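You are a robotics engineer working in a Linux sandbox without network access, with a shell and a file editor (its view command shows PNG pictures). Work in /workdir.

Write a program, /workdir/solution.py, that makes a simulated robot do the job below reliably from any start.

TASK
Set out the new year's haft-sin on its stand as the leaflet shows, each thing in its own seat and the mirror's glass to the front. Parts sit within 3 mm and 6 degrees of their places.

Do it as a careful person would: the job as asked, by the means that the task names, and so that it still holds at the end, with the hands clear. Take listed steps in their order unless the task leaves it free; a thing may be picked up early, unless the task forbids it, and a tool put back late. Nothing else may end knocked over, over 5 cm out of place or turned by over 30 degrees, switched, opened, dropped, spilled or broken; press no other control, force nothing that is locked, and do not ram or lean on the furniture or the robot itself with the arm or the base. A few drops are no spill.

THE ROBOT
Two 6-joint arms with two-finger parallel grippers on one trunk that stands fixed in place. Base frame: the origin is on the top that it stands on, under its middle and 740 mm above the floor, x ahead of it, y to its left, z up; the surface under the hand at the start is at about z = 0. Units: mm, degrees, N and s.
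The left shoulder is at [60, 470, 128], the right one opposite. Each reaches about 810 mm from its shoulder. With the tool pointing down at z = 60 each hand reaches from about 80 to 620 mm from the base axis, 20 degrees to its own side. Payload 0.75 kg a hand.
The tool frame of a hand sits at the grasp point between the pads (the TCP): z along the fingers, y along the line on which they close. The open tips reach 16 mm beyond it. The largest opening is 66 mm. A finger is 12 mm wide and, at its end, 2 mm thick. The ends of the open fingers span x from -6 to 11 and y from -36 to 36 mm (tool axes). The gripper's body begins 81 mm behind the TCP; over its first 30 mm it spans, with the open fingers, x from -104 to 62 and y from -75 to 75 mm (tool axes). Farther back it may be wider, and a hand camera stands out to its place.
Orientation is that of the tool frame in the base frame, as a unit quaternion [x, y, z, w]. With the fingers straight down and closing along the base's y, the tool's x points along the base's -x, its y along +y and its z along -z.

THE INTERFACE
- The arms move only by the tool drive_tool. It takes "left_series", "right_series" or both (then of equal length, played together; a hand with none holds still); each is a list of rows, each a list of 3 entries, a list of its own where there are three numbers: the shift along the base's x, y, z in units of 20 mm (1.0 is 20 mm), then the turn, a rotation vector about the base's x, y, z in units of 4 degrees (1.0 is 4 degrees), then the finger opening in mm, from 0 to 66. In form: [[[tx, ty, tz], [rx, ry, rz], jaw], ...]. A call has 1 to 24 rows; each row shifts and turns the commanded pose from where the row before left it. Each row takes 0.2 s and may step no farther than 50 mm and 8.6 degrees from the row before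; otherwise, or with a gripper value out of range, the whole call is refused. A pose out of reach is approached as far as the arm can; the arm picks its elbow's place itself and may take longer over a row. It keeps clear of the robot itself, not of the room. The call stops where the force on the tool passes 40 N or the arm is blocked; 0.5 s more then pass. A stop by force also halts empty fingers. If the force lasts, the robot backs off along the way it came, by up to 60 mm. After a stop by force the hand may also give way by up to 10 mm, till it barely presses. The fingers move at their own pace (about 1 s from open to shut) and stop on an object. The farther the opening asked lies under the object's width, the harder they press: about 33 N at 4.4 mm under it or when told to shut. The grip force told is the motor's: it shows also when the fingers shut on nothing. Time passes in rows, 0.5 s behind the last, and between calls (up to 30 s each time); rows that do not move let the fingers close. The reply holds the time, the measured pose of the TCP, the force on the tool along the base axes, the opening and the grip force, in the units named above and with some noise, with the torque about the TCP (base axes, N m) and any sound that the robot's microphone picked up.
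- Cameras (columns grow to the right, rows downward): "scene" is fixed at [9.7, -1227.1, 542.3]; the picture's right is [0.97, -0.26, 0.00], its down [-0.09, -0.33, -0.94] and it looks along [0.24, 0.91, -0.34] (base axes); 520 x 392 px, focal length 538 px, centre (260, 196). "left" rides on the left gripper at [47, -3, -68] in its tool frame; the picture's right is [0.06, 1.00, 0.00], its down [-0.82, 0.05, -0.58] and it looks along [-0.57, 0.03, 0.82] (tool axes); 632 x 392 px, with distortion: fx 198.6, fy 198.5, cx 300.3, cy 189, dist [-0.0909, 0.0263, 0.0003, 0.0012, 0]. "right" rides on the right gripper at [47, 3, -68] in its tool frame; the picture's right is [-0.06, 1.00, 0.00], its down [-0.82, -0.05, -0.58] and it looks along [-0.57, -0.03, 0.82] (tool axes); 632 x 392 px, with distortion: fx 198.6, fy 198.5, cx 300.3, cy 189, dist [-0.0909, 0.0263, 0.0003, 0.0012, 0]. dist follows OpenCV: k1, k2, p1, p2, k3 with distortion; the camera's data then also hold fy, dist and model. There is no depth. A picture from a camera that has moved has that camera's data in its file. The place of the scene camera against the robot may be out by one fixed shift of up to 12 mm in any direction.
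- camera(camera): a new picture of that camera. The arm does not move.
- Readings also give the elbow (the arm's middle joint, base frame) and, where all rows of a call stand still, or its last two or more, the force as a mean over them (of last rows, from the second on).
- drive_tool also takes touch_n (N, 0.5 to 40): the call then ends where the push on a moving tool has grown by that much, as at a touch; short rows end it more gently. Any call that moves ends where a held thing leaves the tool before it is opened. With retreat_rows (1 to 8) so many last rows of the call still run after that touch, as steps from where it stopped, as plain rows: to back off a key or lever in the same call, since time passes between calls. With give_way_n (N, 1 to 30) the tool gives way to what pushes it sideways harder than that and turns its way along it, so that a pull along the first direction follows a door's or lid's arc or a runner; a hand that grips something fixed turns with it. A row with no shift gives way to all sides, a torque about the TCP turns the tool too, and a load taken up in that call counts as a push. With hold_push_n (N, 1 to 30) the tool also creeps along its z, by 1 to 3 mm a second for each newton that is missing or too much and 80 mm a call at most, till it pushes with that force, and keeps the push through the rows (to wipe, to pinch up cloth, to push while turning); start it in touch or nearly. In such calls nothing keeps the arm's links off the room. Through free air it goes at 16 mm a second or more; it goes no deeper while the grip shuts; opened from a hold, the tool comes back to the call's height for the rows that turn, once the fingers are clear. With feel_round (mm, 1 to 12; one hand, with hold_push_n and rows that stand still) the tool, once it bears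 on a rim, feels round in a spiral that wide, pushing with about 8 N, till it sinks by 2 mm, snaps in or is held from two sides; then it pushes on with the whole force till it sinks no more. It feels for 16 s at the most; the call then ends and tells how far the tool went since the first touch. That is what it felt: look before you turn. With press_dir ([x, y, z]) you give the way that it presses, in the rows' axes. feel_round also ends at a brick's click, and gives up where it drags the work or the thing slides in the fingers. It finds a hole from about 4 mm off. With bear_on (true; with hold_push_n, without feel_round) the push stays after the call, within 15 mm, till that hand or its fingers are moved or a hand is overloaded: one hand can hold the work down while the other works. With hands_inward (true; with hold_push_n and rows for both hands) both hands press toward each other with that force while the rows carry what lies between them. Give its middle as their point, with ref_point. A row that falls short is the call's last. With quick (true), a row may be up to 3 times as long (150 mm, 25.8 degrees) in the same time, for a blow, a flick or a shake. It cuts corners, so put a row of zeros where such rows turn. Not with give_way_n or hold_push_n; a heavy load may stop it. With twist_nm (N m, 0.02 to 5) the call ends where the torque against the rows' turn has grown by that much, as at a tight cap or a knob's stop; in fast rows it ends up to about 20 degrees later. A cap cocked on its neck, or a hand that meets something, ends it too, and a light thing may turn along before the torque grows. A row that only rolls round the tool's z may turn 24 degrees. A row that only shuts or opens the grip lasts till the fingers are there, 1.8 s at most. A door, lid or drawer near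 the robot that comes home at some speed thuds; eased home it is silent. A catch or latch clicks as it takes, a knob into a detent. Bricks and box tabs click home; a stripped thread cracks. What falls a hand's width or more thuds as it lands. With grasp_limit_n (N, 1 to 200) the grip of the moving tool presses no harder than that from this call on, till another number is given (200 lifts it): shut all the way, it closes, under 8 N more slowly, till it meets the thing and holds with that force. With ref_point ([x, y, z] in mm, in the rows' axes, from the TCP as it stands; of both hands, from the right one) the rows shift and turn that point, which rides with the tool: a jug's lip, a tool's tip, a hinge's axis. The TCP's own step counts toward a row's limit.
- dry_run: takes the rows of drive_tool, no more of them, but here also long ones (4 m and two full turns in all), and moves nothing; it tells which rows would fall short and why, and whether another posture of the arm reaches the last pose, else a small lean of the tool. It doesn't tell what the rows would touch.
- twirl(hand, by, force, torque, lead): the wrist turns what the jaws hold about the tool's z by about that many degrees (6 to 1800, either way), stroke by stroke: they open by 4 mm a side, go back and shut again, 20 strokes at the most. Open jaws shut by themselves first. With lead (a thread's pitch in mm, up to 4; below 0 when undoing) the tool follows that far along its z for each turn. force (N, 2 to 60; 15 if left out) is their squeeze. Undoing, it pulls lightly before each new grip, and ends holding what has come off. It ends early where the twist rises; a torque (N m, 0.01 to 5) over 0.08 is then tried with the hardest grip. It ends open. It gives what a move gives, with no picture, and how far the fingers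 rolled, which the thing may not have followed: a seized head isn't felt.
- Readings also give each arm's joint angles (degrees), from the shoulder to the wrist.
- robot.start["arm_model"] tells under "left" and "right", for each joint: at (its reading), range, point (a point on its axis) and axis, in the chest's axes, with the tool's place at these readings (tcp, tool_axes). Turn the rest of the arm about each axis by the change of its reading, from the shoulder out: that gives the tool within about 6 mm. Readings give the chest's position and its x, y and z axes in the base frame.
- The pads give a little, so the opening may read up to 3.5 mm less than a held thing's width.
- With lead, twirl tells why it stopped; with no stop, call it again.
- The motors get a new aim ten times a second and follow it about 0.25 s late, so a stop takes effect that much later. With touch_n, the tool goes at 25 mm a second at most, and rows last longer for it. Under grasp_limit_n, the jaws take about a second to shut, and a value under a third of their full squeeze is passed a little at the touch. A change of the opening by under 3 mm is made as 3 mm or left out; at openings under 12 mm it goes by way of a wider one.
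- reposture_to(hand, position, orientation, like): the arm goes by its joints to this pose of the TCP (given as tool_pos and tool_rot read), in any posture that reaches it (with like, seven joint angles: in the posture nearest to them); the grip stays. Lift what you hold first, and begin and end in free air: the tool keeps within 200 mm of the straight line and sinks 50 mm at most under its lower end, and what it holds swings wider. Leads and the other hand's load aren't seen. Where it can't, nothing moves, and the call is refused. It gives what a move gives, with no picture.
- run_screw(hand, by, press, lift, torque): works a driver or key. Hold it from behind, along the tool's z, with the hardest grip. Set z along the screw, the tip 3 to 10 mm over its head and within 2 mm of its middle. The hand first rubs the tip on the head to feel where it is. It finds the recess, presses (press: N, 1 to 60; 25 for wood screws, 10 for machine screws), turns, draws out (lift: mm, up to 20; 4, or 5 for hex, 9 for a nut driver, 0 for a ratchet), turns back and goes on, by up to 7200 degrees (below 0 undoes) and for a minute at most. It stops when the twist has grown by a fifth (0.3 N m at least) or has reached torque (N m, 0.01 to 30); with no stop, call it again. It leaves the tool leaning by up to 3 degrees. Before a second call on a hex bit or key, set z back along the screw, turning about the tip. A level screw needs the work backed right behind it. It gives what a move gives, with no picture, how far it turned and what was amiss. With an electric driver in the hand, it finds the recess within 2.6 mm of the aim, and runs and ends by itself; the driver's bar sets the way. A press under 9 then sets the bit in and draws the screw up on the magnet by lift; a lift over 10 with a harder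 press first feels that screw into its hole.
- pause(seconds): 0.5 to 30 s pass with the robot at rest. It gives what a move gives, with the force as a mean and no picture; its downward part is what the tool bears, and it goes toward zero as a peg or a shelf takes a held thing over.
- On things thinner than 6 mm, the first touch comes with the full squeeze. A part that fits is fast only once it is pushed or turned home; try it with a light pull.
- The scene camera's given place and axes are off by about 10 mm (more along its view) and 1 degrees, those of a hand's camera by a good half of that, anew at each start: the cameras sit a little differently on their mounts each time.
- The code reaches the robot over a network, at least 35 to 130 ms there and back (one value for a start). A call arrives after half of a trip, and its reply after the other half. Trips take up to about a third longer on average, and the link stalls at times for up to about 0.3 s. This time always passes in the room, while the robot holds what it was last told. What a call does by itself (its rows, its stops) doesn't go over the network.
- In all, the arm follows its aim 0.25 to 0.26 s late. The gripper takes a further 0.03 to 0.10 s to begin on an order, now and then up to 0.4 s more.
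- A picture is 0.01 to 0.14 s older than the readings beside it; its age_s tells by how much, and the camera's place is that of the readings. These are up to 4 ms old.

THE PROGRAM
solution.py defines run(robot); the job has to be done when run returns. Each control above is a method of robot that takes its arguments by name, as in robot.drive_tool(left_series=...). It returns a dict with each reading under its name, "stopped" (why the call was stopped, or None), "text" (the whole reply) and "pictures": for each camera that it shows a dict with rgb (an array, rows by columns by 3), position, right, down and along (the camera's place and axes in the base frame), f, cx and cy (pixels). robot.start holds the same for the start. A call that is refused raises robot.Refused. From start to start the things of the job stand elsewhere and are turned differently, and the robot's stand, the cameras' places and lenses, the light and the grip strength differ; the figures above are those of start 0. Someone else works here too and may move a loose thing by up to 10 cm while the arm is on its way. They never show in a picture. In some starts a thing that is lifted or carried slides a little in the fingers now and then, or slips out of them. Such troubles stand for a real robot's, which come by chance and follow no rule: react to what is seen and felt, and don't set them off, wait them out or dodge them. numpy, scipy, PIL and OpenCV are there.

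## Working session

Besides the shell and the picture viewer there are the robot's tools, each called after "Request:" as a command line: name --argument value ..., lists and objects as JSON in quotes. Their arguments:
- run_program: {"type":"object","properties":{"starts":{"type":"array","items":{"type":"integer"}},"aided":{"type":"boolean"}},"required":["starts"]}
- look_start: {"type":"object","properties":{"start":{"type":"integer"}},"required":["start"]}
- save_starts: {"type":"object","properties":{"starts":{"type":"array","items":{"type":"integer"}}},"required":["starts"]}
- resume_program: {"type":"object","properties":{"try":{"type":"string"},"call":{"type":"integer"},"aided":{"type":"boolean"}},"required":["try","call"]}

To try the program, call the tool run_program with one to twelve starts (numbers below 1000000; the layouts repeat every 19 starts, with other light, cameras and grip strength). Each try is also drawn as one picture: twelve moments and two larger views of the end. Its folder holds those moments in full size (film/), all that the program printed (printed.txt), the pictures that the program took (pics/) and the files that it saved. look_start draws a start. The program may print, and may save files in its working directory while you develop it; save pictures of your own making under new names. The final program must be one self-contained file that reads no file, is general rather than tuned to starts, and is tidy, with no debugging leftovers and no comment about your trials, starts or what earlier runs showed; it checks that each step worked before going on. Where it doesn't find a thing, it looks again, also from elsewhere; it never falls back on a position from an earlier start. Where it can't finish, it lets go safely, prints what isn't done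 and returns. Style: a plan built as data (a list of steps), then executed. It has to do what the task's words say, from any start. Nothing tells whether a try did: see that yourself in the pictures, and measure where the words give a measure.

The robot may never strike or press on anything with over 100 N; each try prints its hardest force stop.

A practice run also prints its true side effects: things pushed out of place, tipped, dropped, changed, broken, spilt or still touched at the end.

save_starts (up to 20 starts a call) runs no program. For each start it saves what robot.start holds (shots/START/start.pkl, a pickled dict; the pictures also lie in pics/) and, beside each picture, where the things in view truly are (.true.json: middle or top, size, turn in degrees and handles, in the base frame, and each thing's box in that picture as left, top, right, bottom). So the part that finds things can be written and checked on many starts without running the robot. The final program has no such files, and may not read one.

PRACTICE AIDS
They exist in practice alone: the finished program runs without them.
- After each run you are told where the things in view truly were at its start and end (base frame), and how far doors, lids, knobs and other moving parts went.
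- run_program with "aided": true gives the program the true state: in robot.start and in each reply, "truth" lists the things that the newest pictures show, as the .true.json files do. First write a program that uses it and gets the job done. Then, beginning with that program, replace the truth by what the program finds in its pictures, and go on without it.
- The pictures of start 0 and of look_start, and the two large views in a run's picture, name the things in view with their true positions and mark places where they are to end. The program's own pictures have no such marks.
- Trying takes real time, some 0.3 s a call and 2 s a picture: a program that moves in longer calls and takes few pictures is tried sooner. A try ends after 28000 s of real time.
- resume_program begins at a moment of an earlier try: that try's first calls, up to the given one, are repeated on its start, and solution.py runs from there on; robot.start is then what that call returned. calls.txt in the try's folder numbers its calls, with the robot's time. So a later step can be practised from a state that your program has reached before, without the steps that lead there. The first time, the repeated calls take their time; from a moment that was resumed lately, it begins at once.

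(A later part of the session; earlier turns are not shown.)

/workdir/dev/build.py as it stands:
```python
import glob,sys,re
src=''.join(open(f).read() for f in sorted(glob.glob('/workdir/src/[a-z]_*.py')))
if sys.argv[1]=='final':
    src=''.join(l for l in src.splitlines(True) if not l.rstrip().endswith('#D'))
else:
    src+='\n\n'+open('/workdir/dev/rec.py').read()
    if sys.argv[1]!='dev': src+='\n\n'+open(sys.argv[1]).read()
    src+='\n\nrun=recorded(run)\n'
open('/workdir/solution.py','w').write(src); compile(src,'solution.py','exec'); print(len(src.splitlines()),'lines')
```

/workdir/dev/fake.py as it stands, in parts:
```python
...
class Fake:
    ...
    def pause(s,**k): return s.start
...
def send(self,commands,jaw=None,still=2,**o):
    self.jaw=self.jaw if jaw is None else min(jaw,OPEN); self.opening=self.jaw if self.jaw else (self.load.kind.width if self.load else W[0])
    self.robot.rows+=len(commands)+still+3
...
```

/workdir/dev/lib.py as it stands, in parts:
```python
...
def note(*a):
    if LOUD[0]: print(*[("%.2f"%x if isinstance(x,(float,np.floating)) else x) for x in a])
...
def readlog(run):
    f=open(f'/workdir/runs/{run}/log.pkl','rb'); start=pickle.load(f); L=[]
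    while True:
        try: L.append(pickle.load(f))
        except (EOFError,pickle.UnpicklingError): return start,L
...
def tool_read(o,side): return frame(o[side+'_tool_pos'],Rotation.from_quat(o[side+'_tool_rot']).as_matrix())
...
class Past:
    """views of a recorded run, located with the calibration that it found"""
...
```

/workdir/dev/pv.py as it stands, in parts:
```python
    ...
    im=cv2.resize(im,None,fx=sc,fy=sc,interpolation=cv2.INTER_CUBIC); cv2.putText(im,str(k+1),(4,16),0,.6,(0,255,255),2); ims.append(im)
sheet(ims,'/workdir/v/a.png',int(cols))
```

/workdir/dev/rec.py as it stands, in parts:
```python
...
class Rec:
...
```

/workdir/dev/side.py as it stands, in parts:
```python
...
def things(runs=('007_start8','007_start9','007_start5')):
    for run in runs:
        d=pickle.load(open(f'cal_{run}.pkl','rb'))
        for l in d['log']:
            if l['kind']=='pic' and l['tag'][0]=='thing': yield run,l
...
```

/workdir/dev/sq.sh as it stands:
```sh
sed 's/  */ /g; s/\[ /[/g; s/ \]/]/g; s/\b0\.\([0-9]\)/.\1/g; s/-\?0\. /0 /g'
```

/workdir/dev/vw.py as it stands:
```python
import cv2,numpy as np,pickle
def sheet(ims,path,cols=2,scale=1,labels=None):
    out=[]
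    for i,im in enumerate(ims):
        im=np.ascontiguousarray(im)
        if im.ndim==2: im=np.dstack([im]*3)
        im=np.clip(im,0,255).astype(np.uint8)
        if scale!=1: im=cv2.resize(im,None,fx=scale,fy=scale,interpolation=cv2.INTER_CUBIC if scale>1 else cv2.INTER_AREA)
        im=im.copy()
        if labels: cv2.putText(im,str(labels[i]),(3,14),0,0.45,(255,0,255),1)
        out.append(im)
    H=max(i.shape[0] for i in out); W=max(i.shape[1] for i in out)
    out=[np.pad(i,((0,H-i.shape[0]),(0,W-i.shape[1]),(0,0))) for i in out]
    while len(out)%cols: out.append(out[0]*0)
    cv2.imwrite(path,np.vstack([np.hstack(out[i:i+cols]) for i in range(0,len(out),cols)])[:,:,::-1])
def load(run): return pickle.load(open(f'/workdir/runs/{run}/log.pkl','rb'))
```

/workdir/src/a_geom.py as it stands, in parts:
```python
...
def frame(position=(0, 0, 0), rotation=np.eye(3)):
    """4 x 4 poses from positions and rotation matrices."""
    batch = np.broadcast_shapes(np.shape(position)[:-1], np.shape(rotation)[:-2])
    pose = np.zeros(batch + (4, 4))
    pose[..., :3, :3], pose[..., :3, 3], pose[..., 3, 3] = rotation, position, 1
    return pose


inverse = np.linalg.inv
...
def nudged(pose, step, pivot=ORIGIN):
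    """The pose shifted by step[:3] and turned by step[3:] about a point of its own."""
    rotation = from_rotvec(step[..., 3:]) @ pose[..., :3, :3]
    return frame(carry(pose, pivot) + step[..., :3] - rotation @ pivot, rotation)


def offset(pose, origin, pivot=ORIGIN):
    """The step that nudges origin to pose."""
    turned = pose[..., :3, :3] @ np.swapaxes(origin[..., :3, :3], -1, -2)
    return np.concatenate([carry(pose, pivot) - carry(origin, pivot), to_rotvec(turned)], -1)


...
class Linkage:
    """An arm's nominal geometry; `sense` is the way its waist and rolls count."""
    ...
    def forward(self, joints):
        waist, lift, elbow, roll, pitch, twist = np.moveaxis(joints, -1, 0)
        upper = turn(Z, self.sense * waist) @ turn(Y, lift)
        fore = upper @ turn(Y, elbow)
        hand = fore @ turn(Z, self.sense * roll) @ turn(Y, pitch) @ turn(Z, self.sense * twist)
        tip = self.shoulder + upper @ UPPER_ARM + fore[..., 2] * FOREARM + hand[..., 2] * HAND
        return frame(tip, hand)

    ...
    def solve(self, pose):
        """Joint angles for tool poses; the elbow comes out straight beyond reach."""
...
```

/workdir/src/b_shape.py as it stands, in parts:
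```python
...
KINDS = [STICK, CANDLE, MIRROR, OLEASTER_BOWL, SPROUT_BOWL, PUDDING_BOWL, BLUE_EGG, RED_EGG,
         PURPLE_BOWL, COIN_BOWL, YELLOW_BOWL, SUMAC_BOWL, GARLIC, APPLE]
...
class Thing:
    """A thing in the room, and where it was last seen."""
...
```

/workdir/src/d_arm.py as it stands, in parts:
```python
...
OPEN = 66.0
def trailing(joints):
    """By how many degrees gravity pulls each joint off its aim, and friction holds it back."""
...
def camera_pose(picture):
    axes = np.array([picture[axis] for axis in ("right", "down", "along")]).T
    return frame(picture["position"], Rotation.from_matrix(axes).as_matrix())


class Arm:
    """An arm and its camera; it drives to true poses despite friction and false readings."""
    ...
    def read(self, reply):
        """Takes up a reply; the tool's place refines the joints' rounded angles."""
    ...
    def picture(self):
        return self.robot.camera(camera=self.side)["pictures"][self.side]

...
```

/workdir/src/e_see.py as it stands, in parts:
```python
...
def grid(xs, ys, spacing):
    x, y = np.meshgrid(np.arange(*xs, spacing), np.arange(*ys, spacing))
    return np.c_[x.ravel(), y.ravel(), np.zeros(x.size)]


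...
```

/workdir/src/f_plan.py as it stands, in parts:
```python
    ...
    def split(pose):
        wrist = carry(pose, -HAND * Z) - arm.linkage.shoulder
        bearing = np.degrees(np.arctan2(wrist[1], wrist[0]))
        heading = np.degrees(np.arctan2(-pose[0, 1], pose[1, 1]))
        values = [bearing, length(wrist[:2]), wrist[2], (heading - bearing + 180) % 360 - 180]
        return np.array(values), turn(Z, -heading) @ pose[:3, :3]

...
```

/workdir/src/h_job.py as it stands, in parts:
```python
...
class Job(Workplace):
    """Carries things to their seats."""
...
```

```bash
cd /workdir && for k in 1 9; do echo == $k; sed -n '/STEP mirror/,/STEP oleaster/p' runs/015_start$k/dbg.txt | grep -v -E " line | route |glide|drift" | sh dev/sq.sh | cut -c1-170 | head -24; done;  sed -n '/STEP mirror/,/STEP oleaster/p' runs/015_start4/dbg.txt | sh dev/sq.sh; grep -h "found mirror" runs/015*/dbg.txt
```

```text
== 1
124/234 STEP mirror
124/234 choose mirror right 16.94 direct inf 16.94 lean 50.00 None
124/234 stance [2.1] [17.26 24.31 83.29 52.79 65.78 -93.71]
126/238 watch mirror .98 84 .00 [1. -1.18 .43 .11 .07 -.36] [506.45 -178.82 7.43] T 505,-175,6 t0
128/240 watch mirror .97 108 .00 [-.01 .6 -.52 0 -.02 .11] [506.48 -178.21 6.9] T 505,-175,6 t0
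130/244 shut 11.60 26.70
131/246 stance [7.2] [50.48 42.99 47.79 36.96 52.93 -53.21]
133/255 watcher 71 5.92 [142.31 -82.6 -95.]
135/260 load .87 159 108/111 [-1.03 .08 .2 -1.15 -.49 .16] [2.42 .08 11.46] T 412,110,64 t0
135/260 aim [4.97 1.48] up 23.21 tilt .95
137/262 load .91 136 90/90 [.19 -.12 .1 -.53 .05 .12] [2.61 -.05 11.56] T 413,110,45 t1
137/262 aim [1.23 .3] up 4.22 tilt .20
150/276 load .94 146 98/99 [-.32 -.38 -.05 .81 .25 .14] [2.28 -.43 11.5] T 414,109,48 t1
150/276 aim [-.74 1.06] up 7.46 tilt .68
161/289 load .88 138 93/94 [.1 .39 .31 -.76 -.14 -.11] [2.38 -.04 11.81] T 412,110,46 t1
161/289 aim [1.61 -.73] up 5.77 tilt .74
169/300 load .89 135 92/92 [-.08 -.14 -.07 -.06 .89 .14] [2.3 -.18 11.74] T 414,110,41 t1
169/300 down 17.17 seen [.16 .2 17.36] tilt .38
171/301 load .91 144 99/99 [.2 .39 -.2 -.11 -.05 -.33] [2.5 .21 11.54] T 412,110,49 t1
171/301 aim [2.49 .89] up 8.39 tilt .40
174/304 load .92 145 101/101 [-.05 -.67 -.02 .36 .04 .3] [2.45 -.46 11.52] T 414,109,48 t1
174/304 aim [-.53 .58] up 7.78 tilt .74
180/310 load .94 148 98/100 [.1 .41 .01 -.41 -.17 .07] [2.55 -.04 11.53] T 412,110,49 t2
180/310 aim [1.5 -.08] up 8.55 tilt .89
== 9
171/303 STEP mirror
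171/303 choose mirror right 4.05 direct inf 4.05 lean 20.00 None
171/303 stance [.81] [10.43 18.41 80.53 18.63 77.15 -88.17]
173/307 watch mirror .96 104 .00 [.04 -.22 -1.1 .14 .36 .94] [504.43 -330.36 6.42] T 505,-325,6 t0
175/309 watch mirror .93 110 .00 [-.04 .49 .17 0 .09 .24] [504.18 -329.86 6.59] T 505,-325,6 t0
177/313 shut 11.40 32.50
178/316 stance [2.] [46.76 30.56 58.17 12.15 76.25 -50.09]
179/320 watcher 30 8.15 [204.33 -94.6 -130.]
182/327 load .75 65 53/52 [-.57 -1.11 -.98 .01 -.03 .67] [2.41 -1.11 9.55] T 413,-40,67 t0
182/327 aim [2.43 2.95] up 26.82 tilt .61
195/342 load .87 75 55/55 [.39 .61 -.09 -.1 0 -.2] [2.8 -.5 9.46] T 413,-40,47 t1
195/342 aim [-.13 .28] up 6.57 tilt .96
198/347 load .91 71 51/52 [.22 -.03 -.39 -.37 .75 .17] [3.02 -.53 9.07] T 417,-38,41 t0
198/347 down 17.05 seen [4.32 2.06 17.34] tilt .05
200/349 load .87 74 51/52 [-.37 .24 .32 -.26 .02 -.7] [2.65 -.29 9.39] T 417,-37,49 t0
200/349 aim [-3.49 -1.] up 8.39 tilt .26
203/352 load .90 76 54/56 [.4 -.38 -.23 .35 .02 .41] [3.05 -.67 9.16] T 412,-40,45 t1
203/352 aim [-.63 .16] up 5.40 tilt 1.08
216/366 load .91 74 51/51 [0 .31 .19 -.24 -.08 .03] [3.05 -.36 9.36] T 413,-38,46 t1
216/366 aim [.23 -1.94] up 6.53 tilt .96
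218/368 load .89 75 52/55 [-.3 .13 .05 .7 .22 .01] [2.75 -.23 9.4] T 413,-40,46 t1
218/368 aim [-1.56 .69] up 6.27 tilt 1.08
229/383 load .89 68 48/51 [.63 -.01 -.01 -.15 -.05 .37] [3.38 -.24 9.39] T 414,-39,27 t1
229/383 down 4.01 seen [.34 -.32 3.82] tilt 1.26
185/329 STEP mirror
185/329 choose mirror right 9.84 direct inf 9.84 lean 40.00 None
185/329 stance [1.46] [13.89 22.84 80.32 41.43 72.6 -85.98]
185/329 route right 4.95 [25.16 27.5] [420 -65. 215.] [420 -65. 215.] [510 -234. 201.] [510 -234. 201.]
187/333 watch mirror .76 97 .00 [.76 2.03 .04 .17 -.07 .51] [511.12 -227.44 7.28] T 505,-225,6 t0
187/333 FAILED the mirror isn't where it was
187/333 STEP oleaster bowl
77/125   found mirror [ 505.62 -177.91    6.99] 0.71
78/127   found mirror [ 510.19 -229.9     7.24] 0.64
78/121   found mirror [ 509.41 -268.68    6.68] 0.61
78/125   found mirror [ 505.28 -330.48    7.52] 0.67
```

```bash
cd /workdir && sed -n '/STEP mirror/,/STEP oleaster/p' runs/015_start8/dbg.txt | grep -E " line |aim|down" | sh dev/sq.sh | cut -c1-120 | head -48
```

```text
252/432 aim [3.41 2.69] up 24.57 tilt .23
252/432 line [3.41 2.69] dz 17.57 dq [.05 -2.74 8.51 .22 -6.6 -1.94]
253/433 line [-.32 1.45] dz -.74 dq [.06 0 -.07 .12 -.11 -.04]
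254/434 line [-.57 -1.48] dz .39 dq [.04 .01 -.05 -.19 .31 -.04]
255/436 line [-1.63 -.03] dz -.37 dq [.05 -.02 -.05 .11 .23 -.04]
256/437 line [-1.63 -.03] dz -.37 dq [.05 -.02 -.05 .11 .23 -.04]
257/438 line [2.88 .18] dz -.10 dq [.03 0 -.02 -.39 -.36 .06]
258/439 line [2.52 .24] dz .00 dq [.05 0 0 -.38 -.34 .06]
259/440 line [.92 -.82] dz 3.39 dq [.04 -.05 .64 -.27 -.48 .06]
260/441 line [-1.53 -1.39] dz 1.51 dq [.04 -.02 .2 -.08 .17 .26]
261/442 line [-.68 .95] dz .60 dq [.03 -.05 .25 .12 -.27 .16]
262/444 line [-1.43 -2.51] dz 3.48 dq [.02 -.03 .52 -.19 .1 .16]
263/445 line [-2.68 -1.05] dz 3.13 dq [.04 -.01 .49 .12 .06 .16]
265/446 aim [.34 .81] up 9.25 tilt 1.12
265/446 line [.34 .81] dz 2.25 dq [.16 .42 -.39 -.33 .04 .58]
266/447 line [.3 .66] dz 2.46 dq [.16 .43 -.38 -.34 .05 .58]
267/448 line [.27 .5] dz 2.67 dq [.15 .43 -.36 -.34 .07 .58]
268/450 line [-1.19 -.95] dz -1.50 dq [.13 .54 -1.4 -.34 1.22 .58]
269/451 line [-.39 2.32] dz -1.90 dq [.14 -.12 -.04 .06 -.28 .08]
270/452 line [-.92 1.76] dz -1.78 dq [.14 -.11 -.07 .06 -.12 .08]
271/453 line [.98 -.17] dz -1.21 dq [.11 -.05 -.18 -.35 .03 -.02]
272/454 line [.63 -.66] dz -1.09 dq [.11 -.05 -.18 -.35 .14 -.02]
273/456 line [.75 -.66] dz -1.19 dq [.1 -.03 -.24 -.36 .17 -.02]
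274/457 line [.76 -.63] dz -1.19 dq [.1 -.05 -.19 -.35 .13 -.02]
275/458 line [-.6 .96] dz -2.46 dq [.12 -.02 -.39 -.05 .2 .08]
276/459 line [-1.11 .39] dz -4.04 dq [.14 .02 -.79 -.11 .64 .08]
278/460 aim [.73 1.36] up 7.77 tilt .55
278/460 line [.73 1.36] dz .77 dq [.07 -.08 .35 .02 -.48 -.42]
279/462 line [-.7 -.72] dz 1.16 dq [.03 0 .15 .01 .12 -.42]
280/463 line [.01 .21] dz -2.72 dq [.04 .02 -.53 .01 .43 -.42]
281/463 aim [-.47 .65] up 4.43 tilt .58
284/467 down 17.74 seen [.9 1.7 17.41] tilt .99
286/469 aim [1.93 1.84] up 6.73 tilt 1.05
286/469 line [1.93 1.84] dz -.27 dq [.12 -2.47 4.7 .2 -3.71 -1.82]
287/471 line [.89 3.2] dz -2.85 dq [.14 .13 -.61 -.02 -.12 .18]
288/472 line [1.59 2.78] dz -2.34 dq [.14 .06 -.43 -.12 -.26 -.02]
289/473 line [1.1 .04] dz -1.12 dq [.15 .12 -.48 -.42 .22 -.02]
290/474 line [-.18 -.39] dz -.89 dq [.14 .18 -.58 -.32 .49 .08]
291/474 aim [-.51 -3.1] up .76 tilt 1.55
291/474 line [-.51 -3.1] dz -6.24 dq [.18 .91 -3.11 -.81 2.72 .47]
292/476 line [1.02 1.28] dz -1.58 dq [.02 .31 -.8 0 .32 -.13]
293/477 line [.47 .5] dz -.57 dq [.01 -.15 .2 .01 -.25 -.13]
294/478 line [.24 -.42] dz 1.67 dq [-.01 -.25 .76 0 -.49 -.23]
295/479 line [-.3 -1.23] dz 1.91 dq [-.01 -.2 .66 -.11 -.31 .17]
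296/480 line [-.24 -1.78] dz 1.53 dq [-.01 -.21 .57 -.11 -.1 -.33]
297/481 line [.24 -1.37] dz 1.21 dq [-.01 -.22 .56 -.11 -.2 -.33]
298/482 line [.33 -1.51] dz .80 dq [-.03 -.21 .46 -.11 -.11 -.33]
299/484 line [.01 3.33] dz -.79 dq [0 -.26 .55 .5 -.78 -.53]
```

```bash
cd /workdir && cat > dev/cq.py <<'E'
"""cq.py RUN from to: commanded and measured joints, call by call"""
import sys; sys.path.insert(0,'/workdir/dev')
from lib import *
def trace(run):
    start,L=readlog(run); K={s:Linkage(np.add(start['chest position'],start['arm_model'][s]['point'][1]),np.sign(start['arm_model'][s]['axis'][0][2])) for s in ('left','right')}
    cmd={}; out=[]
    for i,(n,kw,o) in enumerate(L,1):
        if n=='reposture_to': cmd[kw['hand']]=frame(kw['position'],Rotation.from_quat(kw['orientation']).as_matrix())
        if n!='drive_tool': continue
        s='left' if 'left_series' in kw else 'right'; qs=[]
        for t,r,j in kw[s+'_series']: cmd[s]=nudged(cmd[s],np.r_[np.array(t)*20,np.array(r)*4]); qs.append(K[s].solve(cmd[s]))
        a=Arm.__new__(Arm); a.side=s; a.linkage=K[s]; a.read(o)
        out.append(dict(i=i,side=s,qs=np.array(qs),q=a.joints,o=o,kw=kw,K=K[s],jaw=j))
        if o['stopped']: cmd[s]=K[s].forward(a.joints)
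    return out
if __name__=='__main__':
    T=trace(sys.argv[1]); a,b=map(int,sys.argv[2:4]); last={}
    for e in T:
        p=last.get(e['side']); last[e['side']]=e
        if a<=e['i']<=b and p: print(e['i'],e['side'][0],len(e['qs']),'dc',e['qs'][-1]-p['qs'][-1],'dq',e['q']-p['q'],'q-c',e['q']-e['qs'][-1],'F',np.round(e['o'][e['side']+'_wrist_force']))
E
python dev/cq.py 015_start8 252 284 | sh dev/sq.sh
```

```text
253 r 3 dc [0 -4.28 9.41 .51 -6.8 -2.5] dq [0 -2.74 8.59 .1 -6.49 -1.9] q-c [-.04 2.29 .6 -.3 .4 .27] F [13. 13. 3.]
254 r 3 dc [0 .81 -.38 .13 -.09 .28] dq [.01 0 -.02 .31 -.42 0.] q-c [-.03 1.47 .95 -.12 .06 -.01] F [7. 8. 1.]
255 r 3 dc [.01 0 -.02 -.24 .25 0.] dq [0 .03 0 -.3 .08 0.] q-c [-.05 1.51 .97 -.18 -.11 -.01] F [2. 3. -2.]
256 r 3 dc [0 .03 0 .25 .06 -0.] dq [0 0 0 0 0 0.] q-c [-.04 1.48 .98 -.43 -.17 -.01] F [3. 2. -2.]
257 r 3 dc [0 0 0 .05 .06 -0.] dq [.02 -.02 -.03 .5 .58 -.1] q-c [-.02 1.46 .94 .02 .36 -.11] F [-7. -8. -7.]
258 r 3 dc [.02 -.02 -.03 -.3 -.24 -.1] dq [-.03 0 -.02 -.01 -.02 0.] q-c [-.07 1.48 .96 .31 .58 -.01] F [-2. -2. -3.]
259 r 3 dc [-.03 0 -.02 -.04 -.09 -0.] dq [.01 .04 -.64 -.1 .14 0.] q-c [-.03 1.52 .34 .24 .81 -.01] F [-2. -1. -3.]
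260 r 3 dc [.01 .04 .42 -.14 -.16 0.] dq [0 -.03 .43 -.19 -.66 -.2] q-c [-.04 1.45 .35 .2 .31 -.21] F [4. 5. 1.]
261 r 3 dc [0 -.03 -.53 .28 .41 -.2] dq [0 .03 -.04 -.21 .44 .1] q-c [-.04 1.51 .84 -.29 .35 .09] F [-5. -6. -6.]
262 r 3 dc [0 .03 -.04 .03 -.16 .1] dq [.01 -.02 -.27 .31 -.37 0.] q-c [-.03 1.46 .61 -.01 .14 -.01] F [4. 5. 1.]
263 r 3 dc [.01 -.02 -.27 -.25 .45 -0.] dq [-.01 -.02 .03 -.31 .04 0.] q-c [-.06 1.45 .91 -.07 -.27 -.01] F [6. 5. 0.]
264 r 3 dc [-.01 -.02 .03 .27 .12 -0.] dq [.02 .04 -.1 0 .68 0.] q-c [-.03 1.52 .79 -.33 .29 -.01] F [-2. -3. -4.]
266 r 3 dc [.02 .04 -.1 -.09 -.15 0.] dq [.01 -.01 -.02 0 -.01 0.] q-c [-.04 1.47 .87 -.24 .43 -.01] F [-2. -3. -4.]
267 r 3 dc [.01 -.01 -.02 0 -.03 0.] dq [.01 -.01 -.02 0 -.01 0.] q-c [-.04 1.47 .87 -.24 .44 -.01] F [-1. -2. -3.]
268 r 3 dc [.01 1.08 -.02 0 -.02 -0.] dq [.02 -.11 1.04 0 -1.15 0.] q-c [-.03 .29 1.93 -.24 -.69 -.01] F [5. 5. 2.]
269 r 3 dc [.02 .31 -.78 -.56 .62 .83] dq [-.01 .66 -1.37 -.4 1.5 .5] q-c [-.05 .63 1.34 -.07 .18 -.34] F [-9. -10 -5.]
270 r 3 dc [-.01 -.75 .44 .48 -.24 -.31] dq [0 -.01 .03 0 -.16 0.] q-c [-.04 1.37 .93 -.56 .26 -.03] F [0 -1. -2.]
271 r 3 dc [0 -.01 .03 .08 -.06 -0.] dq [.03 -.06 .11 .41 -.15 .1] q-c [-.02 1.32 1.01 -.23 .16 .07] F [5. 5. 0.]
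272 r 3 dc [.03 -.06 .11 -.28 -.1 .1] dq [.01 0 0 0 -.11 0.] q-c [-.04 1.38 .9 .05 .16 -.03] F [6. 4. 1.]
273 r 3 dc [.01 0 0 -.05 .17 0.] dq [.01 -.02 .06 .01 -.03 0.] q-c [-.04 1.36 .96 .11 -.04 -.03] F [5. 6. 0.]
274 r 3 dc [.01 -.02 .06 -.05 -.11 0.] dq [0 .02 -.05 -.01 .04 0.] q-c [-.04 1.4 .85 .15 .11 -.03] F [3. 3. -1.]
275 r 3 dc [0 .02 -.05 -.04 .04 -0.] dq [-.02 -.03 .21 -.31 -.07 -.1] q-c [-.06 1.34 1.11 -.11 0 -.13] F [0 1. -2.]
276 r 3 dc [-.02 -.03 .21 .29 -.22 -.1] dq [-.02 -.04 .4 .06 -.44 0.] q-c [-.07 1.34 1.3 -.34 -.22 -.03] F [5. 6. -0.]
277 r 3 dc [-.02 -.04 -.81 -.2 .54 0.] dq [0 .1 -1.1 0 1.11 .2] q-c [-.04 1.48 1.02 -.14 .35 .17] F [-7. -7. -7.]
279 r 3 dc [0 .1 .25 .17 -.1 .2] dq [.04 -.09 .2 .01 -.6 0.] q-c [0 1.29 .97 -.3 -.15 -.03] F [6. 8. 2.]
280 r 3 dc [.04 -.09 .2 -.15 .1 -0.] dq [0 -.02 .69 0 -.3 0.] q-c [-.05 1.36 1.45 -.15 -.56 -.03] F [8. 8. 1.]
282 r 12 dc [0 3.22 .69 0 -.39 -0.] dq [-.26 1. -.95 .72 .15 0.] q-c [-.3 -.86 -.19 .56 -.02 -.03] F [-7. -7. 10.]
283 r 5 dc [-.26 -.95 -.95 .72 .13 0.] dq [-.04 .02 .06 .18 -.25 0.] q-c [-.08 .11 .82 .03 -.4 -.03] F [-7. -7. 1.]
```

```bash
cd /workdir && cat > dev/steps.py <<'E'
"""steps.py RUN...: one line a step: seconds, picks, aims, line-ups, lowerings, verdicts"""
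import sys,re,glob
for pat in sys.argv[1:]:
  for d in sorted(glob.glob('/workdir/runs/'+pat+'*')):
    t=open(d+'/dbg.txt').read(); parts=re.split(r'(?m)^(?=\d+/\d+ STEP)',t)[1:]; print('==',d[14:])
    for p in parts:
        ts=re.findall(r'(?m)^\d+/(\d+)',p); n=lambda w:len(re.findall(' '+w+' ',p))
        ch=re.findall(r'choose .*?(left|right) (\S+) direct.*?lean (\d+)',p)
        ck=re.findall(r'check (\S+) (\d+) (\S+) \[([^\]]*)\] \[([^\]]*)\] ?(.*)',p)
        f=lambda s:','.join('%.1f'%float(x) for x in s.split())
        print(p.split('\n')[0].split('STEP ')[1][:9].ljust(9),p.split('/')[0],'%ds'%(int(ts[-1])-int(ts[0])),'+'.join(c[0][0]+c[2] for c in ch),'a%d l%d d%d'%(n('aim'),n('line'),n('down')),*['%s %s [%s] %s'%(c[0],c[2],f(c[4]),c[5]) for c in ck[-1:]],*re.findall(r'FAILED (.{,60})',p))
E
python dev/steps.py 015_start8 015_start9 015_start4 | sh dev/sq.sh
```

```text
== 015_start8
left cand 78 76s l30 a2 l9 d1 .86 98/98 [1.7,-4.2,-.4,-1.8,-.5,.0] T 413,132,33 t0
right can 107 108s l0+r5 a5 l27 d2 .83 92/94 [.3,.5,.8,-.3,.4,-.0] T 413,-111,33 t0
left cand 177 60s l40 a3 l20 d1 .97 64/64 [.0,.2,-.2,-.1,.1,.0] T 413,131,84 t0
right can 217 42s r20 a2 l6 d1 1.00 31/32 [-.5,-.1,.1,.1,.1,.0] T 413,-111,84 t0
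mirror 241 195s r30 a20 l115 d6 the mirror doesn't go into its seat
oleaster 406 41s r5 a2 l2 d1 1.00 196/196 [-.5,.1,.3,.4,.1,-.0] T 332,-66,15 t0
sprout bo 427 45s l15 a2 l6 d1 .85 144/145 [.0,-.7,.6,-.7,-.6,.0] T 332,10,15 t0
pudding b 452 84s r0+l15 a4 l11 d2 .99 189/190 [-.7,.5,.5,-.4,.0,.0] T 332,87,15 t0
blue egg 501 105s l0+r0 a4 l24 d2 .84 87/89 [.7,.6,-.2,-.4,-1.0,-.0] T 336,-131,28 t2
red egg 565 46s l5 a2 l10 d1 .85 90/92 [-.6,-.2,.4,.1,1.3,-.0] T 336,152,29 t0
purple bo 594 36s r0 a2 l3 d1 .94 247/248 [-.5,-.7,.3,-.4,-.5,-.0] T 261,-104,15 t0
coin bowl 615 43s l10 a2 l8 d1 .98 209/208 [.2,-.5,.2,-.2,-.4,-.0] T 262,-28,15 t0
yellow bo 641 31s l0 a2 l5 d1 .90 208/208 [.7,-1.2,.1,-.9,-.2,.0] T 263,47,15 t0
sumac bow 662 52s r25 a2 l10 d1 .97 239/240 [.4,.2,.4,-.1,-.2,-.0] T 263,125,15 t0
garlic 692 20s r0 a0 l0 d0 the right hand has no room for the garlic
apple 706 31s l0 a0 l0 d0 the left hand has no room for the apple
== 015_start9
left cand 78 49s l10 a0 l0 d0 the left arm was stopped: stopped in row 9 (left hand): the 
right can 90 83s l0+r0 a4 l15 d2 .85 86/87 [-.8,.5,.6,-.3,.2,.0] T 411,-162,33 t0
left cand 141 0s a0 l1 d0 form
right can 141 41s r10 a2 l12 d1 1.00 20/21 [-2.1,-1.1,.1,-.9,1.4,-.0] T 411,-162,84 t0
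mirror 171 201s r20 a18 l115 d6 the mirror doesn't go into its seat
oleaster 335 63s r5 a2 l12 d1 .97 188/187 [.5,1.0,.4,-.0,-.2,.0] T 333,-115,15 t0
sprout bo 371 0s r15 a0 l0 d0 the right arm has no clear way
pudding b 371 95s r15 a7 l40 d3 .98 220/220 [.9,-.6,.2,.0,-.4,.0] T 333,35,15 t0
blue egg 442 114s l0+r5 a5 l25 d2 .86 86/89 [.1,-.4,1.6,-1.0,.2,-.0] T 336,-182,28 t1
red egg 508 60s l0 a3 l22 d1 .78 76/78 [.5,-.1,.7,.5,-.6,.0] T 336,102,29 t0
purple bo 549 41s r5 a2 l5 d1 .99 237/237 [-.4,-1.0,-.5,.2,-.0,.0] T 261,-155,15 t0
coin bowl 574 131s l15 a7 l71 d2 .94 211/211 [-.3,-.4,.4,-.2,.1,.0] T 262,-78,15 t0
yellow bo 674 40s l5 a2 l6 d1 .95 230/231 [.8,-.5,-.1,-.7,.2,.0] T 263,-2,15 t0
sumac bow 699 43s r15 a2 l5 d1 .98 224/224 [.3,.2,-.7,-.0,-.5,.0] T 262,74,15 t0
garlic 723 21s r0 a0 l0 d0 the right hand has no room for the garlic
apple 738 31s r0 a0 l0 d0 the right hand has no room for the apple
== 015_start4
left cand 78 69s l20 a2 l2 d1 .87 109/112 [1.1,-.7,.8,-.6,-.6,.0] T 413,182,33 t0
right can 100 38s l30 a2 l3 d1 .84 112/117 [1.0,-2.6,-.1,-1.2,-1.1,-.0] T 412,-62,33 t0
left cand 123 36s l35 a2 l4 d1 .94 55/59 [-2.0,2.4,1.0,1.6,1.0,-.0] T 413,182,84 t0
right can 146 59s r25 a3 l20 d1 .96 42/43 [-.7,.1,.1,-.7,.6,-.0] T 412,-62,84 t0
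mirror 185 4s r40 a0 l0 d0 the mirror isn't where it was
oleaster 187 53s r10 a3 l19 d1 .98 172/171 [-.5,-.8,.1,-.2,-.4,.0] T 331,-17,15 t0
sprout bo 224 40s l0 a2 l3 d1 .99 105/103 [-1.1,-.5,.0,-2.3,.7,-.0] T 331,61,15 t0
pudding b 246 95s r5+l0 a5 l15 d2 .97 217/218 [-1.1,.5,.3,-.4,.3,.0] T 331,137,15 t0
blue egg 299 122s l25 a11 l52 d4 .83 148/159 [-.4,.4,2.3,-.7,.1,.0] T 336,-82,28 t1
red egg 389 45s l5 a3 l6 d1 .87 92/93 [-.1,-.7,.8,-1.5,.5,.0] T 336,202,28 t1
purple bo 415 38s r0 a2 l2 d1 .96 214/214 [-.0,-.8,-.1,-.3,-.6,.0] T 262,-55,15 t0
coin bowl 436 53s l20 a2 l12 d1 .97 254/253 [.2,-.3,-.1,-.3,-.3,-.0] T 262,21,15 t0
yellow bo 467 37s l0 a2 l3 d1 .93 230/231 [.3,.1,-.0,-1.2,-.3,-.0] T 262,98,15 t0
sumac bow 488 113s r0+l10 a6 l27 d2 .98 214/215 [-.4,-.5,.9,-.4,.1,.0] T 262,173,15 t0
garlic 555 18s l15 a0 l0 d0 the left hand has no room for the garlic
apple 568 47s l0 a3 l7 d0 the apple can't be made out in the left hand
```

```bash
cd /workdir && cat > dev/x_osc.py <<'E'
def resumed(robot,run,call):
    """the job as it stood at a picture of an earlier try"""
    f=open(f'/workdir/runs/{run}/state.pkl','rb')
    while True:
        k,S=pickle.load(f)
        if k==call: break
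    f=open(f'/workdir/runs/{run}/log.pkl','rb'); start=pickle.load(f); L=[pickle.load(f) for _ in range(call)]
    J=Job.__new__(Job); J.arms=[]; Rec.job=J
    J.stand=S['stand']; J.surveyed=True
    J.things=[Thing(next(k for k in KINDS if k.name==n),p) for n,p in S['things']]; J.done={k:J.things[i] for k,i in S['done'].items()}
    for side,d in zip(('left','right'),S['arms']):
        a=Arm.__new__(Arm); a.robot,a.side=robot,side; m=start['arm_model'][side]
        a.linkage=Linkage(np.add(start['chest position'],m['point'][1]),np.sign(m['axis'][0][2])); a.sag=np.zeros(6); a.jaw=OPEN; first=True
        for n,kw,o in L:
            if n=='pause' and first: a.read(o); q0=a.joints
            if n=='camera' and kw['camera']==side and first: a.mount=inverse(a.linkage.forward(q0))@camera_pose(o['pictures'][side]); first=False
            if n=='reposture_to' and kw['hand']==side: a.command=frame(kw['position'],Rotation.from_quat(kw['orientation']).as_matrix())
            if n=='drive_tool' and side+'_series' in kw:
                for t,r,a.jaw in kw[side+'_series']: a.command=nudged(a.command,np.r_[np.array(t)*20,np.array(r)*4])
                if o['stopped']: a.read(o); a.command=a.linkage.forward(a.joints)
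        a.__dict__.update(d); a.load=None if d['load'] is None else J.things[d['load']]; J.arms.append(a)
    return J
def run(robot):
    J=resumed(robot,'015_start8',252); a=J.arms[1]
    def series(n,cam=0):
        c=a.linkage.solve(a.command); note(' now',Rec.last['t'],a.joints-c)
        for _ in range(cam):
            p=a.picture(); note('  cam',Rec.last.get('t'),a.linkage.solve(camera_pose(p)@inverse(a.mount))-c)
        for _ in range(n):
            a.read(robot.pause(seconds=0.5)); note('  p',Rec.last['t'],a.joints-c,Rec.last['right_wrist_force'])
    a.read(robot.pause(seconds=0.5)); series(5)
    c=a.linkage.solve(a.command)
    a.send([a.linkage.forward(c+[0,0,0,0.5,0.5,0])],still=2); series(6,10)
    a.send([a.linkage.forward(c+[0,0,0,0.5,0.5,0])],still=2); series(3,0)
    a.send([a.linkage.forward(c+[0,0,0,0.55,0.55,0])],still=2); series(3,0)
    a.send([a.linkage.forward(c+np.array([0,0,0,1,1,0])*k) for k in np.linspace(.5,0,6)],still=2); series(4,6)
E
python dev/build.py dev/x_osc.py; sed -n '250,253p' runs/015_start8/calls.txt
```

```text
1563 lines
250 426.2 s drive_tool
251 431.8 s drive_tool
252 431.8 s camera
253 433.2 s drive_tool
```

Request:
resume_program --try "015_start8" --call 252 --aided true

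```text
start 8: the program ran to its end; ended at 462 s after 42 calls; force stops 0; side effects: hs mirror is still touched; picture: runs/016_start8/film.png
truly, at the start (base frame, mm): white sumac bowl middle [445.0, -299.0, 27.0], turned -111.0 degrees; blue coin bowl middle [158.0, 331.0, 19.0], turned -73.0 degrees; small purple bowl middle [324.0, -388.0, 19.0], turned 147.0 degrees; pink pudding bowl middle [246.0, -211.0, 23.0], turned -26.0 degrees; teal sprout bowl middle [265.0, 235.0, 37.0], turned -90.0 degrees; green oleaster bowl middle [355.0, -215.0, 27.0], turned -90.0 degrees; small red apple middle [168.0, 148.0, 20.0], turned 72.0 degrees; garlic bulb middle [426.0, -216.0, 26.0], turned -135.0 degrees; red wooden egg middle [337.0, 223.0, 30.0], turned 132.0 degrees; blue wooden egg middle [301.0, 339.0, 30.0], turned 79.0 degrees; arched mirror middle [505.0, -275.0, 81.0], turned -90.0 degrees; brass candlestick middle [443.0, 463.0, 34.0], turned 179.0 degrees; red candle middle [510.0, -65.0, 49.0], turned -90.0 degrees; brass candlestick middle [512.0, 7.0, 40.0], turned -149.0 degrees; red candle middle [510.0, -135.0, 49.0], turned -90.0 degrees; haft-sin stand middle [336.0, 10.0, 24.0], turned -90.0 degrees
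truly, at the end (base frame, mm): white sumac bowl middle [445.0, -299.0, 27.0], turned -111.0 degrees; small yellow bowl middle [77.0, 124.0, 17.0], turned -62.0 degrees; blue coin bowl middle [158.0, 331.0, 19.0], turned -73.0 degrees; small purple bowl middle [324.0, -388.0, 18.0], turned 146.0 degrees; pink pudding bowl middle [246.0, -211.0, 23.0], turned -26.0 degrees; teal sprout bowl middle [265.0, 235.0, 37.0], turned -90.0 degrees; green oleaster bowl middle [355.0, -215.0, 27.0], turned -90.0 degrees; small red apple middle [168.0, 148.0, 20.0], turned 72.0 degrees; garlic bulb middle [426.0, -216.0, 26.0], turned -135.0 degrees; red wooden egg middle [337.0, 223.0, 30.0], turned 132.0 degrees; blue wooden egg middle [301.0, 339.0, 30.0], turned 79.0 degrees; arched mirror middle [412.0, 10.0, 141.0], turned -90.0 degrees; brass candlestick middle [413.0, -111.0, 67.0], turned 82.0 degrees; red candle middle [413.0, 131.0, 127.0], turned -107.0 degrees; brass candlestick middle [413.0, 131.0, 67.0], turned -173.0 degrees; red candle middle [413.0, -111.0, 127.0], turned -79.0 degrees
```

```bash
cd /workdir; cat runs/016_start8/dbg.txt | sh dev/sq.sh; cat runs/016_start8/calls.txt | sed -n '258,272p' | tr '\n' ';'
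```

```text
1/433 now 433.00 [-.05 .87 1.17 .09 .14 -.33]
2/434 p 434.00 [-.05 .87 1.17 .09 .14 -.33] [-7.1, -7.2, -4.7]
3/435 p 435.10 [-.05 .89 1.14 .1 .14 -.33] [-8.2, -7.5, -5.4]
4/436 p 436.10 [-.06 .9 1.13 .1 .13 -.33] [-7.1, -7.1, -5.2]
5/437 p 437.20 [-.05 .93 1.07 .1 .16 -.33] [-6.2, -7.0, -4.4]
6/438 p 438.30 [-.05 .93 1.07 .1 .16 -.33] [-5.6, -7.4, -4.5]
7/439 now 439.40 [-.03 .95 1.03 -.39 .09 -.23]
8/439 cam None [.03 1.07 .77 -.39 .27 -.12]
9/439 cam None [.03 1.07 .77 -.39 .27 -.12]
10/439 cam None [.03 1.07 .77 -.39 .27 -.12]
11/439 cam None [.03 1.07 .77 -.39 .27 -.12]
12/439 cam None [.03 1.07 .77 -.39 .27 -.12]
13/439 cam None [.03 1.07 .77 -.39 .27 -.12]
14/439 cam None [.03 1.07 .77 -.39 .28 -.12]
15/439 cam None [.03 1.07 .77 -.39 .28 -.12]
16/439 cam None [.03 1.07 .77 -.39 .28 -.12]
17/439 cam None [.04 1.1 .72 -.39 .3 -.1]
18/441 p 441.20 [-.03 .96 1.04 -.4 .09 -.23] [-4.8, -5.2, -4.2]
19/442 p 442.20 [-.02 .97 1.03 -.39 .08 -.23] [-4.5, -4.0, -4.4]
20/443 p 443.30 [-.02 .96 1.03 -.39 .09 -.23] [-3.4, -5.4, -4.2]
21/444 p 444.40 [-.04 1. 1.01 -.29 .1 -.23] [-3.8, -4.9, -3.4]
22/445 p 445.40 [-.04 1. 1.01 -.29 .1 -.23] [-3.6, -3.2, -2.7]
23/446 p 446.50 [-.04 1.03 .95 -.3 .12 -.23] [-3.4, -5.0, -3.2]
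24/448 now 447.60 [-.03 1.03 .95 -.29 .14 -.13]
25/449 p 448.70 [-.03 1.03 .96 -.3 .14 -.13] [-3.3, -4.4, -2.9]
26/450 p 449.70 [-.02 1.04 .95 -.29 .12 -.13] [-3.3, -3.4, -4.0]
27/451 p 450.80 [-.02 1.04 .95 -.29 .12 -.13] [-3.2, -2.9, -2.8]
28/452 now 451.90 [-.02 1.05 .95 -.34 .07 -.13]
29/453 p 453.00 [-.01 1.05 .95 -.34 .07 -.13] [-1.8, -4.4, -3.0]
30/454 p 454.00 [-.01 1.08 .91 -.34 .11 -.13] [-2.4, -2.6, -2.4]
31/455 p 455.10 [-.01 1.08 .91 -.34 .11 -.13] [-2.7, -2.9, -3.8]
32/457 now 457.20 [-.01 1.17 .47 .01 .72 -.03]
33/457 cam None [.08 1.28 .25 -.05 .85 .01]
34/457 cam None [.08 1.28 .25 -.05 .85 .01]
35/457 cam None [.08 1.28 .25 -.05 .85 .01]
36/457 cam None [.08 1.28 .25 -.05 .85 .01]
37/457 cam None [.08 1.28 .25 -.05 .85 .01]
38/457 cam None [.08 1.28 .25 -.05 .85 .01]
39/459 p 458.70 [-.01 1.18 .46 .01 .71 -.03] [-5.1, -4.5, -3.3]
40/460 p 459.80 [-.01 1.21 .43 .02 .72 -.03] [-4.9, -4.8, -3.5]
41/461 p 460.80 [-.01 1.21 .42 .01 .71 -.03] [-4.7, -4.9, -3.4]
42/462 p 461.90 [-.02 1.22 .41 .01 .69 -.03] [-5.0, -3.9, -4.2]
42/462 end cpu 1.42
258 438.3 s pause;259 439.4 s drive_tool;260 439.5 s camera;261 439.6 s camera;262 439.6 s camera;263 439.7 s camera;264 439.8 s camera;265 439.8 s camera;266 439.9 s camera;267 440.0 s camera;268 440.1 s camera;269 440.1 s camera;270 441.2 s pause;271 442.2 s pause;272 443.3 s pause;
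```

```bash
cd /workdir && cat > dev/mnt.py <<'E'
import sys; sys.path.insert(0,'/workdir/dev')
from lib import *
for run in sys.argv[1:]:
    start,L=readlog(run); A=Past(run)
    for side in ('left','right'):
        a=A.arms[side]; D=[];E=[];last=None
        for i,(n,kw,o) in enumerate(L):
            if n!='camera': last=o
            elif kw['camera']==side:
                c=camera_pose(o['pictures'][side]); a.read(last)
                D.append(offset(inverse(a.linkage.forward(a.joints))@c,a.mount)); E.append(offset(inverse(tool_read(last,side))@c,a.mount))
        D=np.array(D);E=np.array(E); print(run,side,len(D),'med',np.median(D,0),'mad',1.48*np.median(abs(D-np.median(D,0)),0)); print('   read',np.median(E,0),1.48*np.median(abs(E-np.median(E,0)),0), 'first',E[0])
    print({k:v for k,v in L[2][2].items() if k in('t','right_tool_pos','right_tool_rot','right_joint angles','chest position','chest axes')}); print(L[3][2].keys(), L[3][2]['text'][:300])
E
python dev/mnt.py 015_start8 015_start1 | sh dev/sq.sh
```

```text
015_start8 left 112 med [-.47 .18 .29 .01 -.05 -.02] mad [.24 .17 .26 .03 .03 .05]
 read [-.48 .22 .27 .01 -.02 .02] [.25 .19 .28 .05 .04 .04] first [.08 .13 .05 .09 -.06 .01]
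015_start8 right 75 med [-.07 .18 .07 0 .02 -.04] mad [.25 .18 .21 .04 .03 .04]
 read [-.11 .1 .06 0 .05 -.1] [.27 .19 .23 .05 .04 .04] first [.03 -.01 .01 -.01 -.02 -.02]
{'t': 3.2, 'right_tool_pos': [319.0, -151.2, 223.1], 'right_tool_rot': [-.003, 1.0, -.01, -.007], 'right_joint angles': [51.0, 11.0, .0, 76.7, -.1, 93.6, 50.6], 'chest position': [-.0, -.0, 127.9], 'chest axes': [[1.0, .0, .0], [.0, 1.0, .0], [.0, .0, 1.0]]}
dict_keys(['stopped', 'text', 'taken', 'truth', 'pictures']) taken
015_start1 left 106 med [-.32 -.49 -.06 .07 -.01 -.07] mad [.3 .48 .32 .05 .05 .04]
 read [-.36 -.43 -.09 .08 .05 -.01] [.33 .52 .31 .05 .09 .03] first [-.03 .01 -.03 .02 .02 -.02]
015_start1 right 63 med [-.45 -.15 .34 -.13 -.01 -0.] mad [.38 .22 .25 .05 .03 .05]
 read [-.44 -.18 .33 -.13 .01 -.05] [.33 .26 .27 .04 .04 .05] first [.01 -.09 0 -.06 0 -.03]
{'t': 3.2, 'right_tool_pos': [337.2, -97.1, 222.0], 'right_tool_rot': [-.005, 1.0, -.007, -.008], 'right_joint angles': [53.3, 22.9, .0, 59.4, .3, 98.9, 52.7], 'chest position': [.0, -.1, 127.9], 'chest axes': [[1.0, .0, .0], [.0, 1.0, .0], [.0, .0, 1.0]]}
dict_keys(['stopped', 'text', 'taken', 'truth', 'pictures']) taken
```

```bash
cd /workdir && sed -n '/STEP coin/,/STEP yellow/p' runs/015_start9/dbg.txt | grep -E "stance|aim|down" | sh dev/sq.sh | cut -c1-120; python dev/cq.py 015_start9 586 608 | sh dev/sq.sh
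```

```text
575/887 stance [.12] [9.49 7.99 120.34 .09 39.79 2.02]
584/900 stance [1.33] [68.56 42.43 59.91 .41 66.16 .57]
588/913 aim [-2.38 -5.8] up 20.29 tilt .18
601/928 aim [-1.23 1.5] up 12.59 tilt 1.24
614/942 aim [1. 1.4] up 11.98 tilt 1.31
627/957 aim [2.94 1.47] up 11.18 tilt 1.01
642/976 down 6.45 seen [3.23 3.61 9.13] tilt 2.64
644/978 aim [-6.97 -9.46] up 4.48 tilt 3.26
657/993 aim [-1.35 -1.74] up 2.56 tilt .67
668/1005 aim [-.14 .78] up 7.57 tilt 1.06
670/1008 down .67 seen [.13 -.52 1.02] tilt .71
586 l 24 dc [32.57 25.5 -33.62 .12 8.8 -.55] dq [32.52 25.53 -33.86 -.19 8.22 -.9] q-c [-.11 -.66 .9 -.3 -1.04 -.2] F [0 -1. 1.]
587 l 4 dc [0 .38 2.41 0 -2.8 -.01] dq [-.03 .37 2.47 -.01 -2.71 0.] q-c [-.14 -.67 .96 -.31 -.95 -.2] F [0 -1. 2.]
589 l 3 dc [.35 -.79 2.88 -.32 -4.26 .25] dq [.25 -.29 2.35 -.18 -4.05 .2] q-c [-.23 -.18 .43 -.17 -.74 -.25] F [2. -6. 4.]
590 l 3 dc [-.38 1.05 -.4 .53 .3 -.4] dq [-.13 .02 -.01 .49 -.12 -.2] q-c [.02 -1.21 .82 -.21 -1.15 -.05] F [0 0 8.]
591 l 3 dc [-.13 .2 -.01 .38 .21 -.2] dq [-.11 0 -.01 .3 -.02 -.2] q-c [.03 -1.41 .82 -.29 -1.38 -.05] F [-2. 4. 7.]
592 l 3 dc [.54 .2 -.01 -.87 .22 .64] dq [.25 .06 -.1 -.59 .12 .1] q-c [-.26 -1.56 .73 -.01 -1.48 -.6] F [0 1. 9.]
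593 l 3 dc [-.37 .23 -.1 .57 .26 -.62] dq [-.06 .18 -.36 .21 .35 -.1] q-c [.05 -1.6 .47 -.36 -1.4 -.08] F [-3. 6. 8.]
594 l 3 dc [-.06 .3 -.36 .21 .46 -.1] dq [-.02 0 0 .09 .01 0.] q-c [.09 -1.91 .83 -.48 -1.85 .02] F [-1. 1. 10.]
595 l 3 dc [-.02 .19 0 .12 .2 0.] dq [0 .14 -.28 0 .31 0.] q-c [.11 -1.96 .55 -.6 -1.75 .02] F [-1. 2. 10.]
596 l 3 dc [.49 -1.05 .87 -.7 -.34 .84] dq [.12 -.06 .15 -.29 -.06 .4] q-c [-.25 -.98 -.17 -.2 -1.47 -.42] F [4. -11. 10.]
597 l 3 dc [-.34 1.25 -.74 .44 .58 -.4] dq [.01 .38 -.75 -.03 .76 .1] q-c [.1 -1.85 -.18 -.67 -1.3 .07] F [-2. 6. 13.]
598 l 3 dc [.01 -.9 1. -.32 -.8 .1] dq [-.02 -.24 .49 .13 -.49 -.1] q-c [.08 -1.2 -.68 -.22 -.99 -.13] F [3. -7. 13.]
599 l 3 dc [-.02 -.24 .37 .13 -.09 .34] dq [-.02 -.44 .87 .09 -.85 0.] q-c [.07 -1.4 -.19 -.25 -1.75 -.47] F [2. -8. 13.]
600 l 3 dc [-.02 .87 -.4 .35 .29 -.4] dq [-.11 .35 -.71 .3 .71 0.] q-c [-.01 -1.92 -.5 -.31 -1.33 -.07] F [1. -4. 15.]
602 l 3 dc [-.11 -.91 .91 .27 -.78 0.] dq [0 -.07 .16 .1 -.15 0.] q-c [.09 -1.08 -1.24 -.48 -.7 -.07] F [3. -7. 14.]
603 l 3 dc [0 -.07 .45 -.15 -.18 -0.] dq [.01 -.33 .67 0 -.61 0.] q-c [.11 -1.34 -1.02 -.32 -1.14 -.07] F [3. -7. 14.]
604 l 3 dc [.01 .99 -.62 .14 .53 0.] dq [.01 0 0 0 .01 .1] q-c [.1 -2.33 -.4 -.46 -1.67 .03] F [2. -5. 17.]
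605 l 3 dc [.01 .19 0 -.12 .11 .1] dq [.02 0 .01 .01 .01 0.] q-c [.11 -2.51 -.39 -.34 -1.77 -.07] F [-1. 1. 16.]
606 l 3 dc [.02 .19 .01 -.14 .1 0.] dq [.01 0 0 0 .01 0.] q-c [.1 -2.7 -.4 -.19 -1.86 -.07] F [1. -2. 20.]
607 l 3 dc [.01 .19 0 -.03 .1 -0.] dq [-.03 .11 -.23 .09 .27 -.2] q-c [.06 -2.79 -.63 -.07 -1.7 -.27] F [-3. 4. 17.]
608 l 3 dc [-.03 .26 -.23 .05 .26 -.2] dq [.03 0 .01 -.02 .01 0.] q-c [.12 -3.05 -.39 -.14 -1.95 -.07] F [-1. 3. 18.]
```

```bash
cd /workdir && cat > dev/osc2.py <<'E'
import sys; sys.path.insert(0,'/workdir/dev')
from cq import *
import matplotlib; matplotlib.use('Agg'); import matplotlib.pyplot as plt
R=[]
for run in ['015_start1','015_start8','015_start4','015_start9']:
    T=trace(run); txt=open(f'/workdir/runs/{run}/dbg.txt').read(); steps=[(int(a),b) for a,b in re.findall(r'(\d+)/\d+ STEP (.*)',txt)]
    lines={int(a) for a in re.findall(r'(\d+)/\d+ +line',txt)}; last={}
    for e in T:
        p=last.get(e['side']); last[e['side']]=e
        if e['i'] in lines and e['i']-1 in lines:
            name=[b for a,b in steps if a<e['i']][-1]
            if run[-1]=='9' and name in('coin bowl','pudding bowl','oleaster bowl'): continue
            g,f=trailing(e['q'][None]); R.append((name,e['q'],e['q']-e['qs'][-1]-g[0],e['q']-p['q'],e['qs'][-1]-p['qs'][-1]))
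fig,ax=plt.subplots(2,5,figsize=(16,7))
for k,pat in enumerate(['mirror','bowl','stick','egg','candle$']):
    S=[r for r in R if re.search(pat,r[0])]; Q=np.array([r[1] for r in S]); D=np.array([r[2] for r in S])
    s=ax[0,k].scatter(D[:,2],D[:,4],c=Q[:,2],s=10,vmin=45,vmax=130,cmap='jet'); ax[0,k].set_title(pat+' elbow vs pitch resid'); ax[0,k].axis([-1.5,1.5,-1.5,1.5]); ax[0,k].grid()
    dq=np.array([r[3] for r in S]); ax[1,k].scatter(D[:,3],dq[:,3],c=Q[:,2],s=10,vmin=45,vmax=130,cmap='jet'); ax[1,k].axis([-1,1,-1,1]); ax[1,k].grid(); ax[1,k].set_title('roll resid vs dq')
plt.colorbar(s); plt.tight_layout(); plt.savefig('/workdir/v/a.png',dpi=70)
E
python dev/osc2.py
```

```text
Traceback (most recent call last):
  File "/workdir/dev/osc2.py", line 3, in <module>
    import matplotlib; matplotlib.use('Agg'); import matplotlib.pyplot as plt
    ^^^^^^^^^^^^^^^^^
ModuleNotFoundError: No module named 'matplotlib'
```

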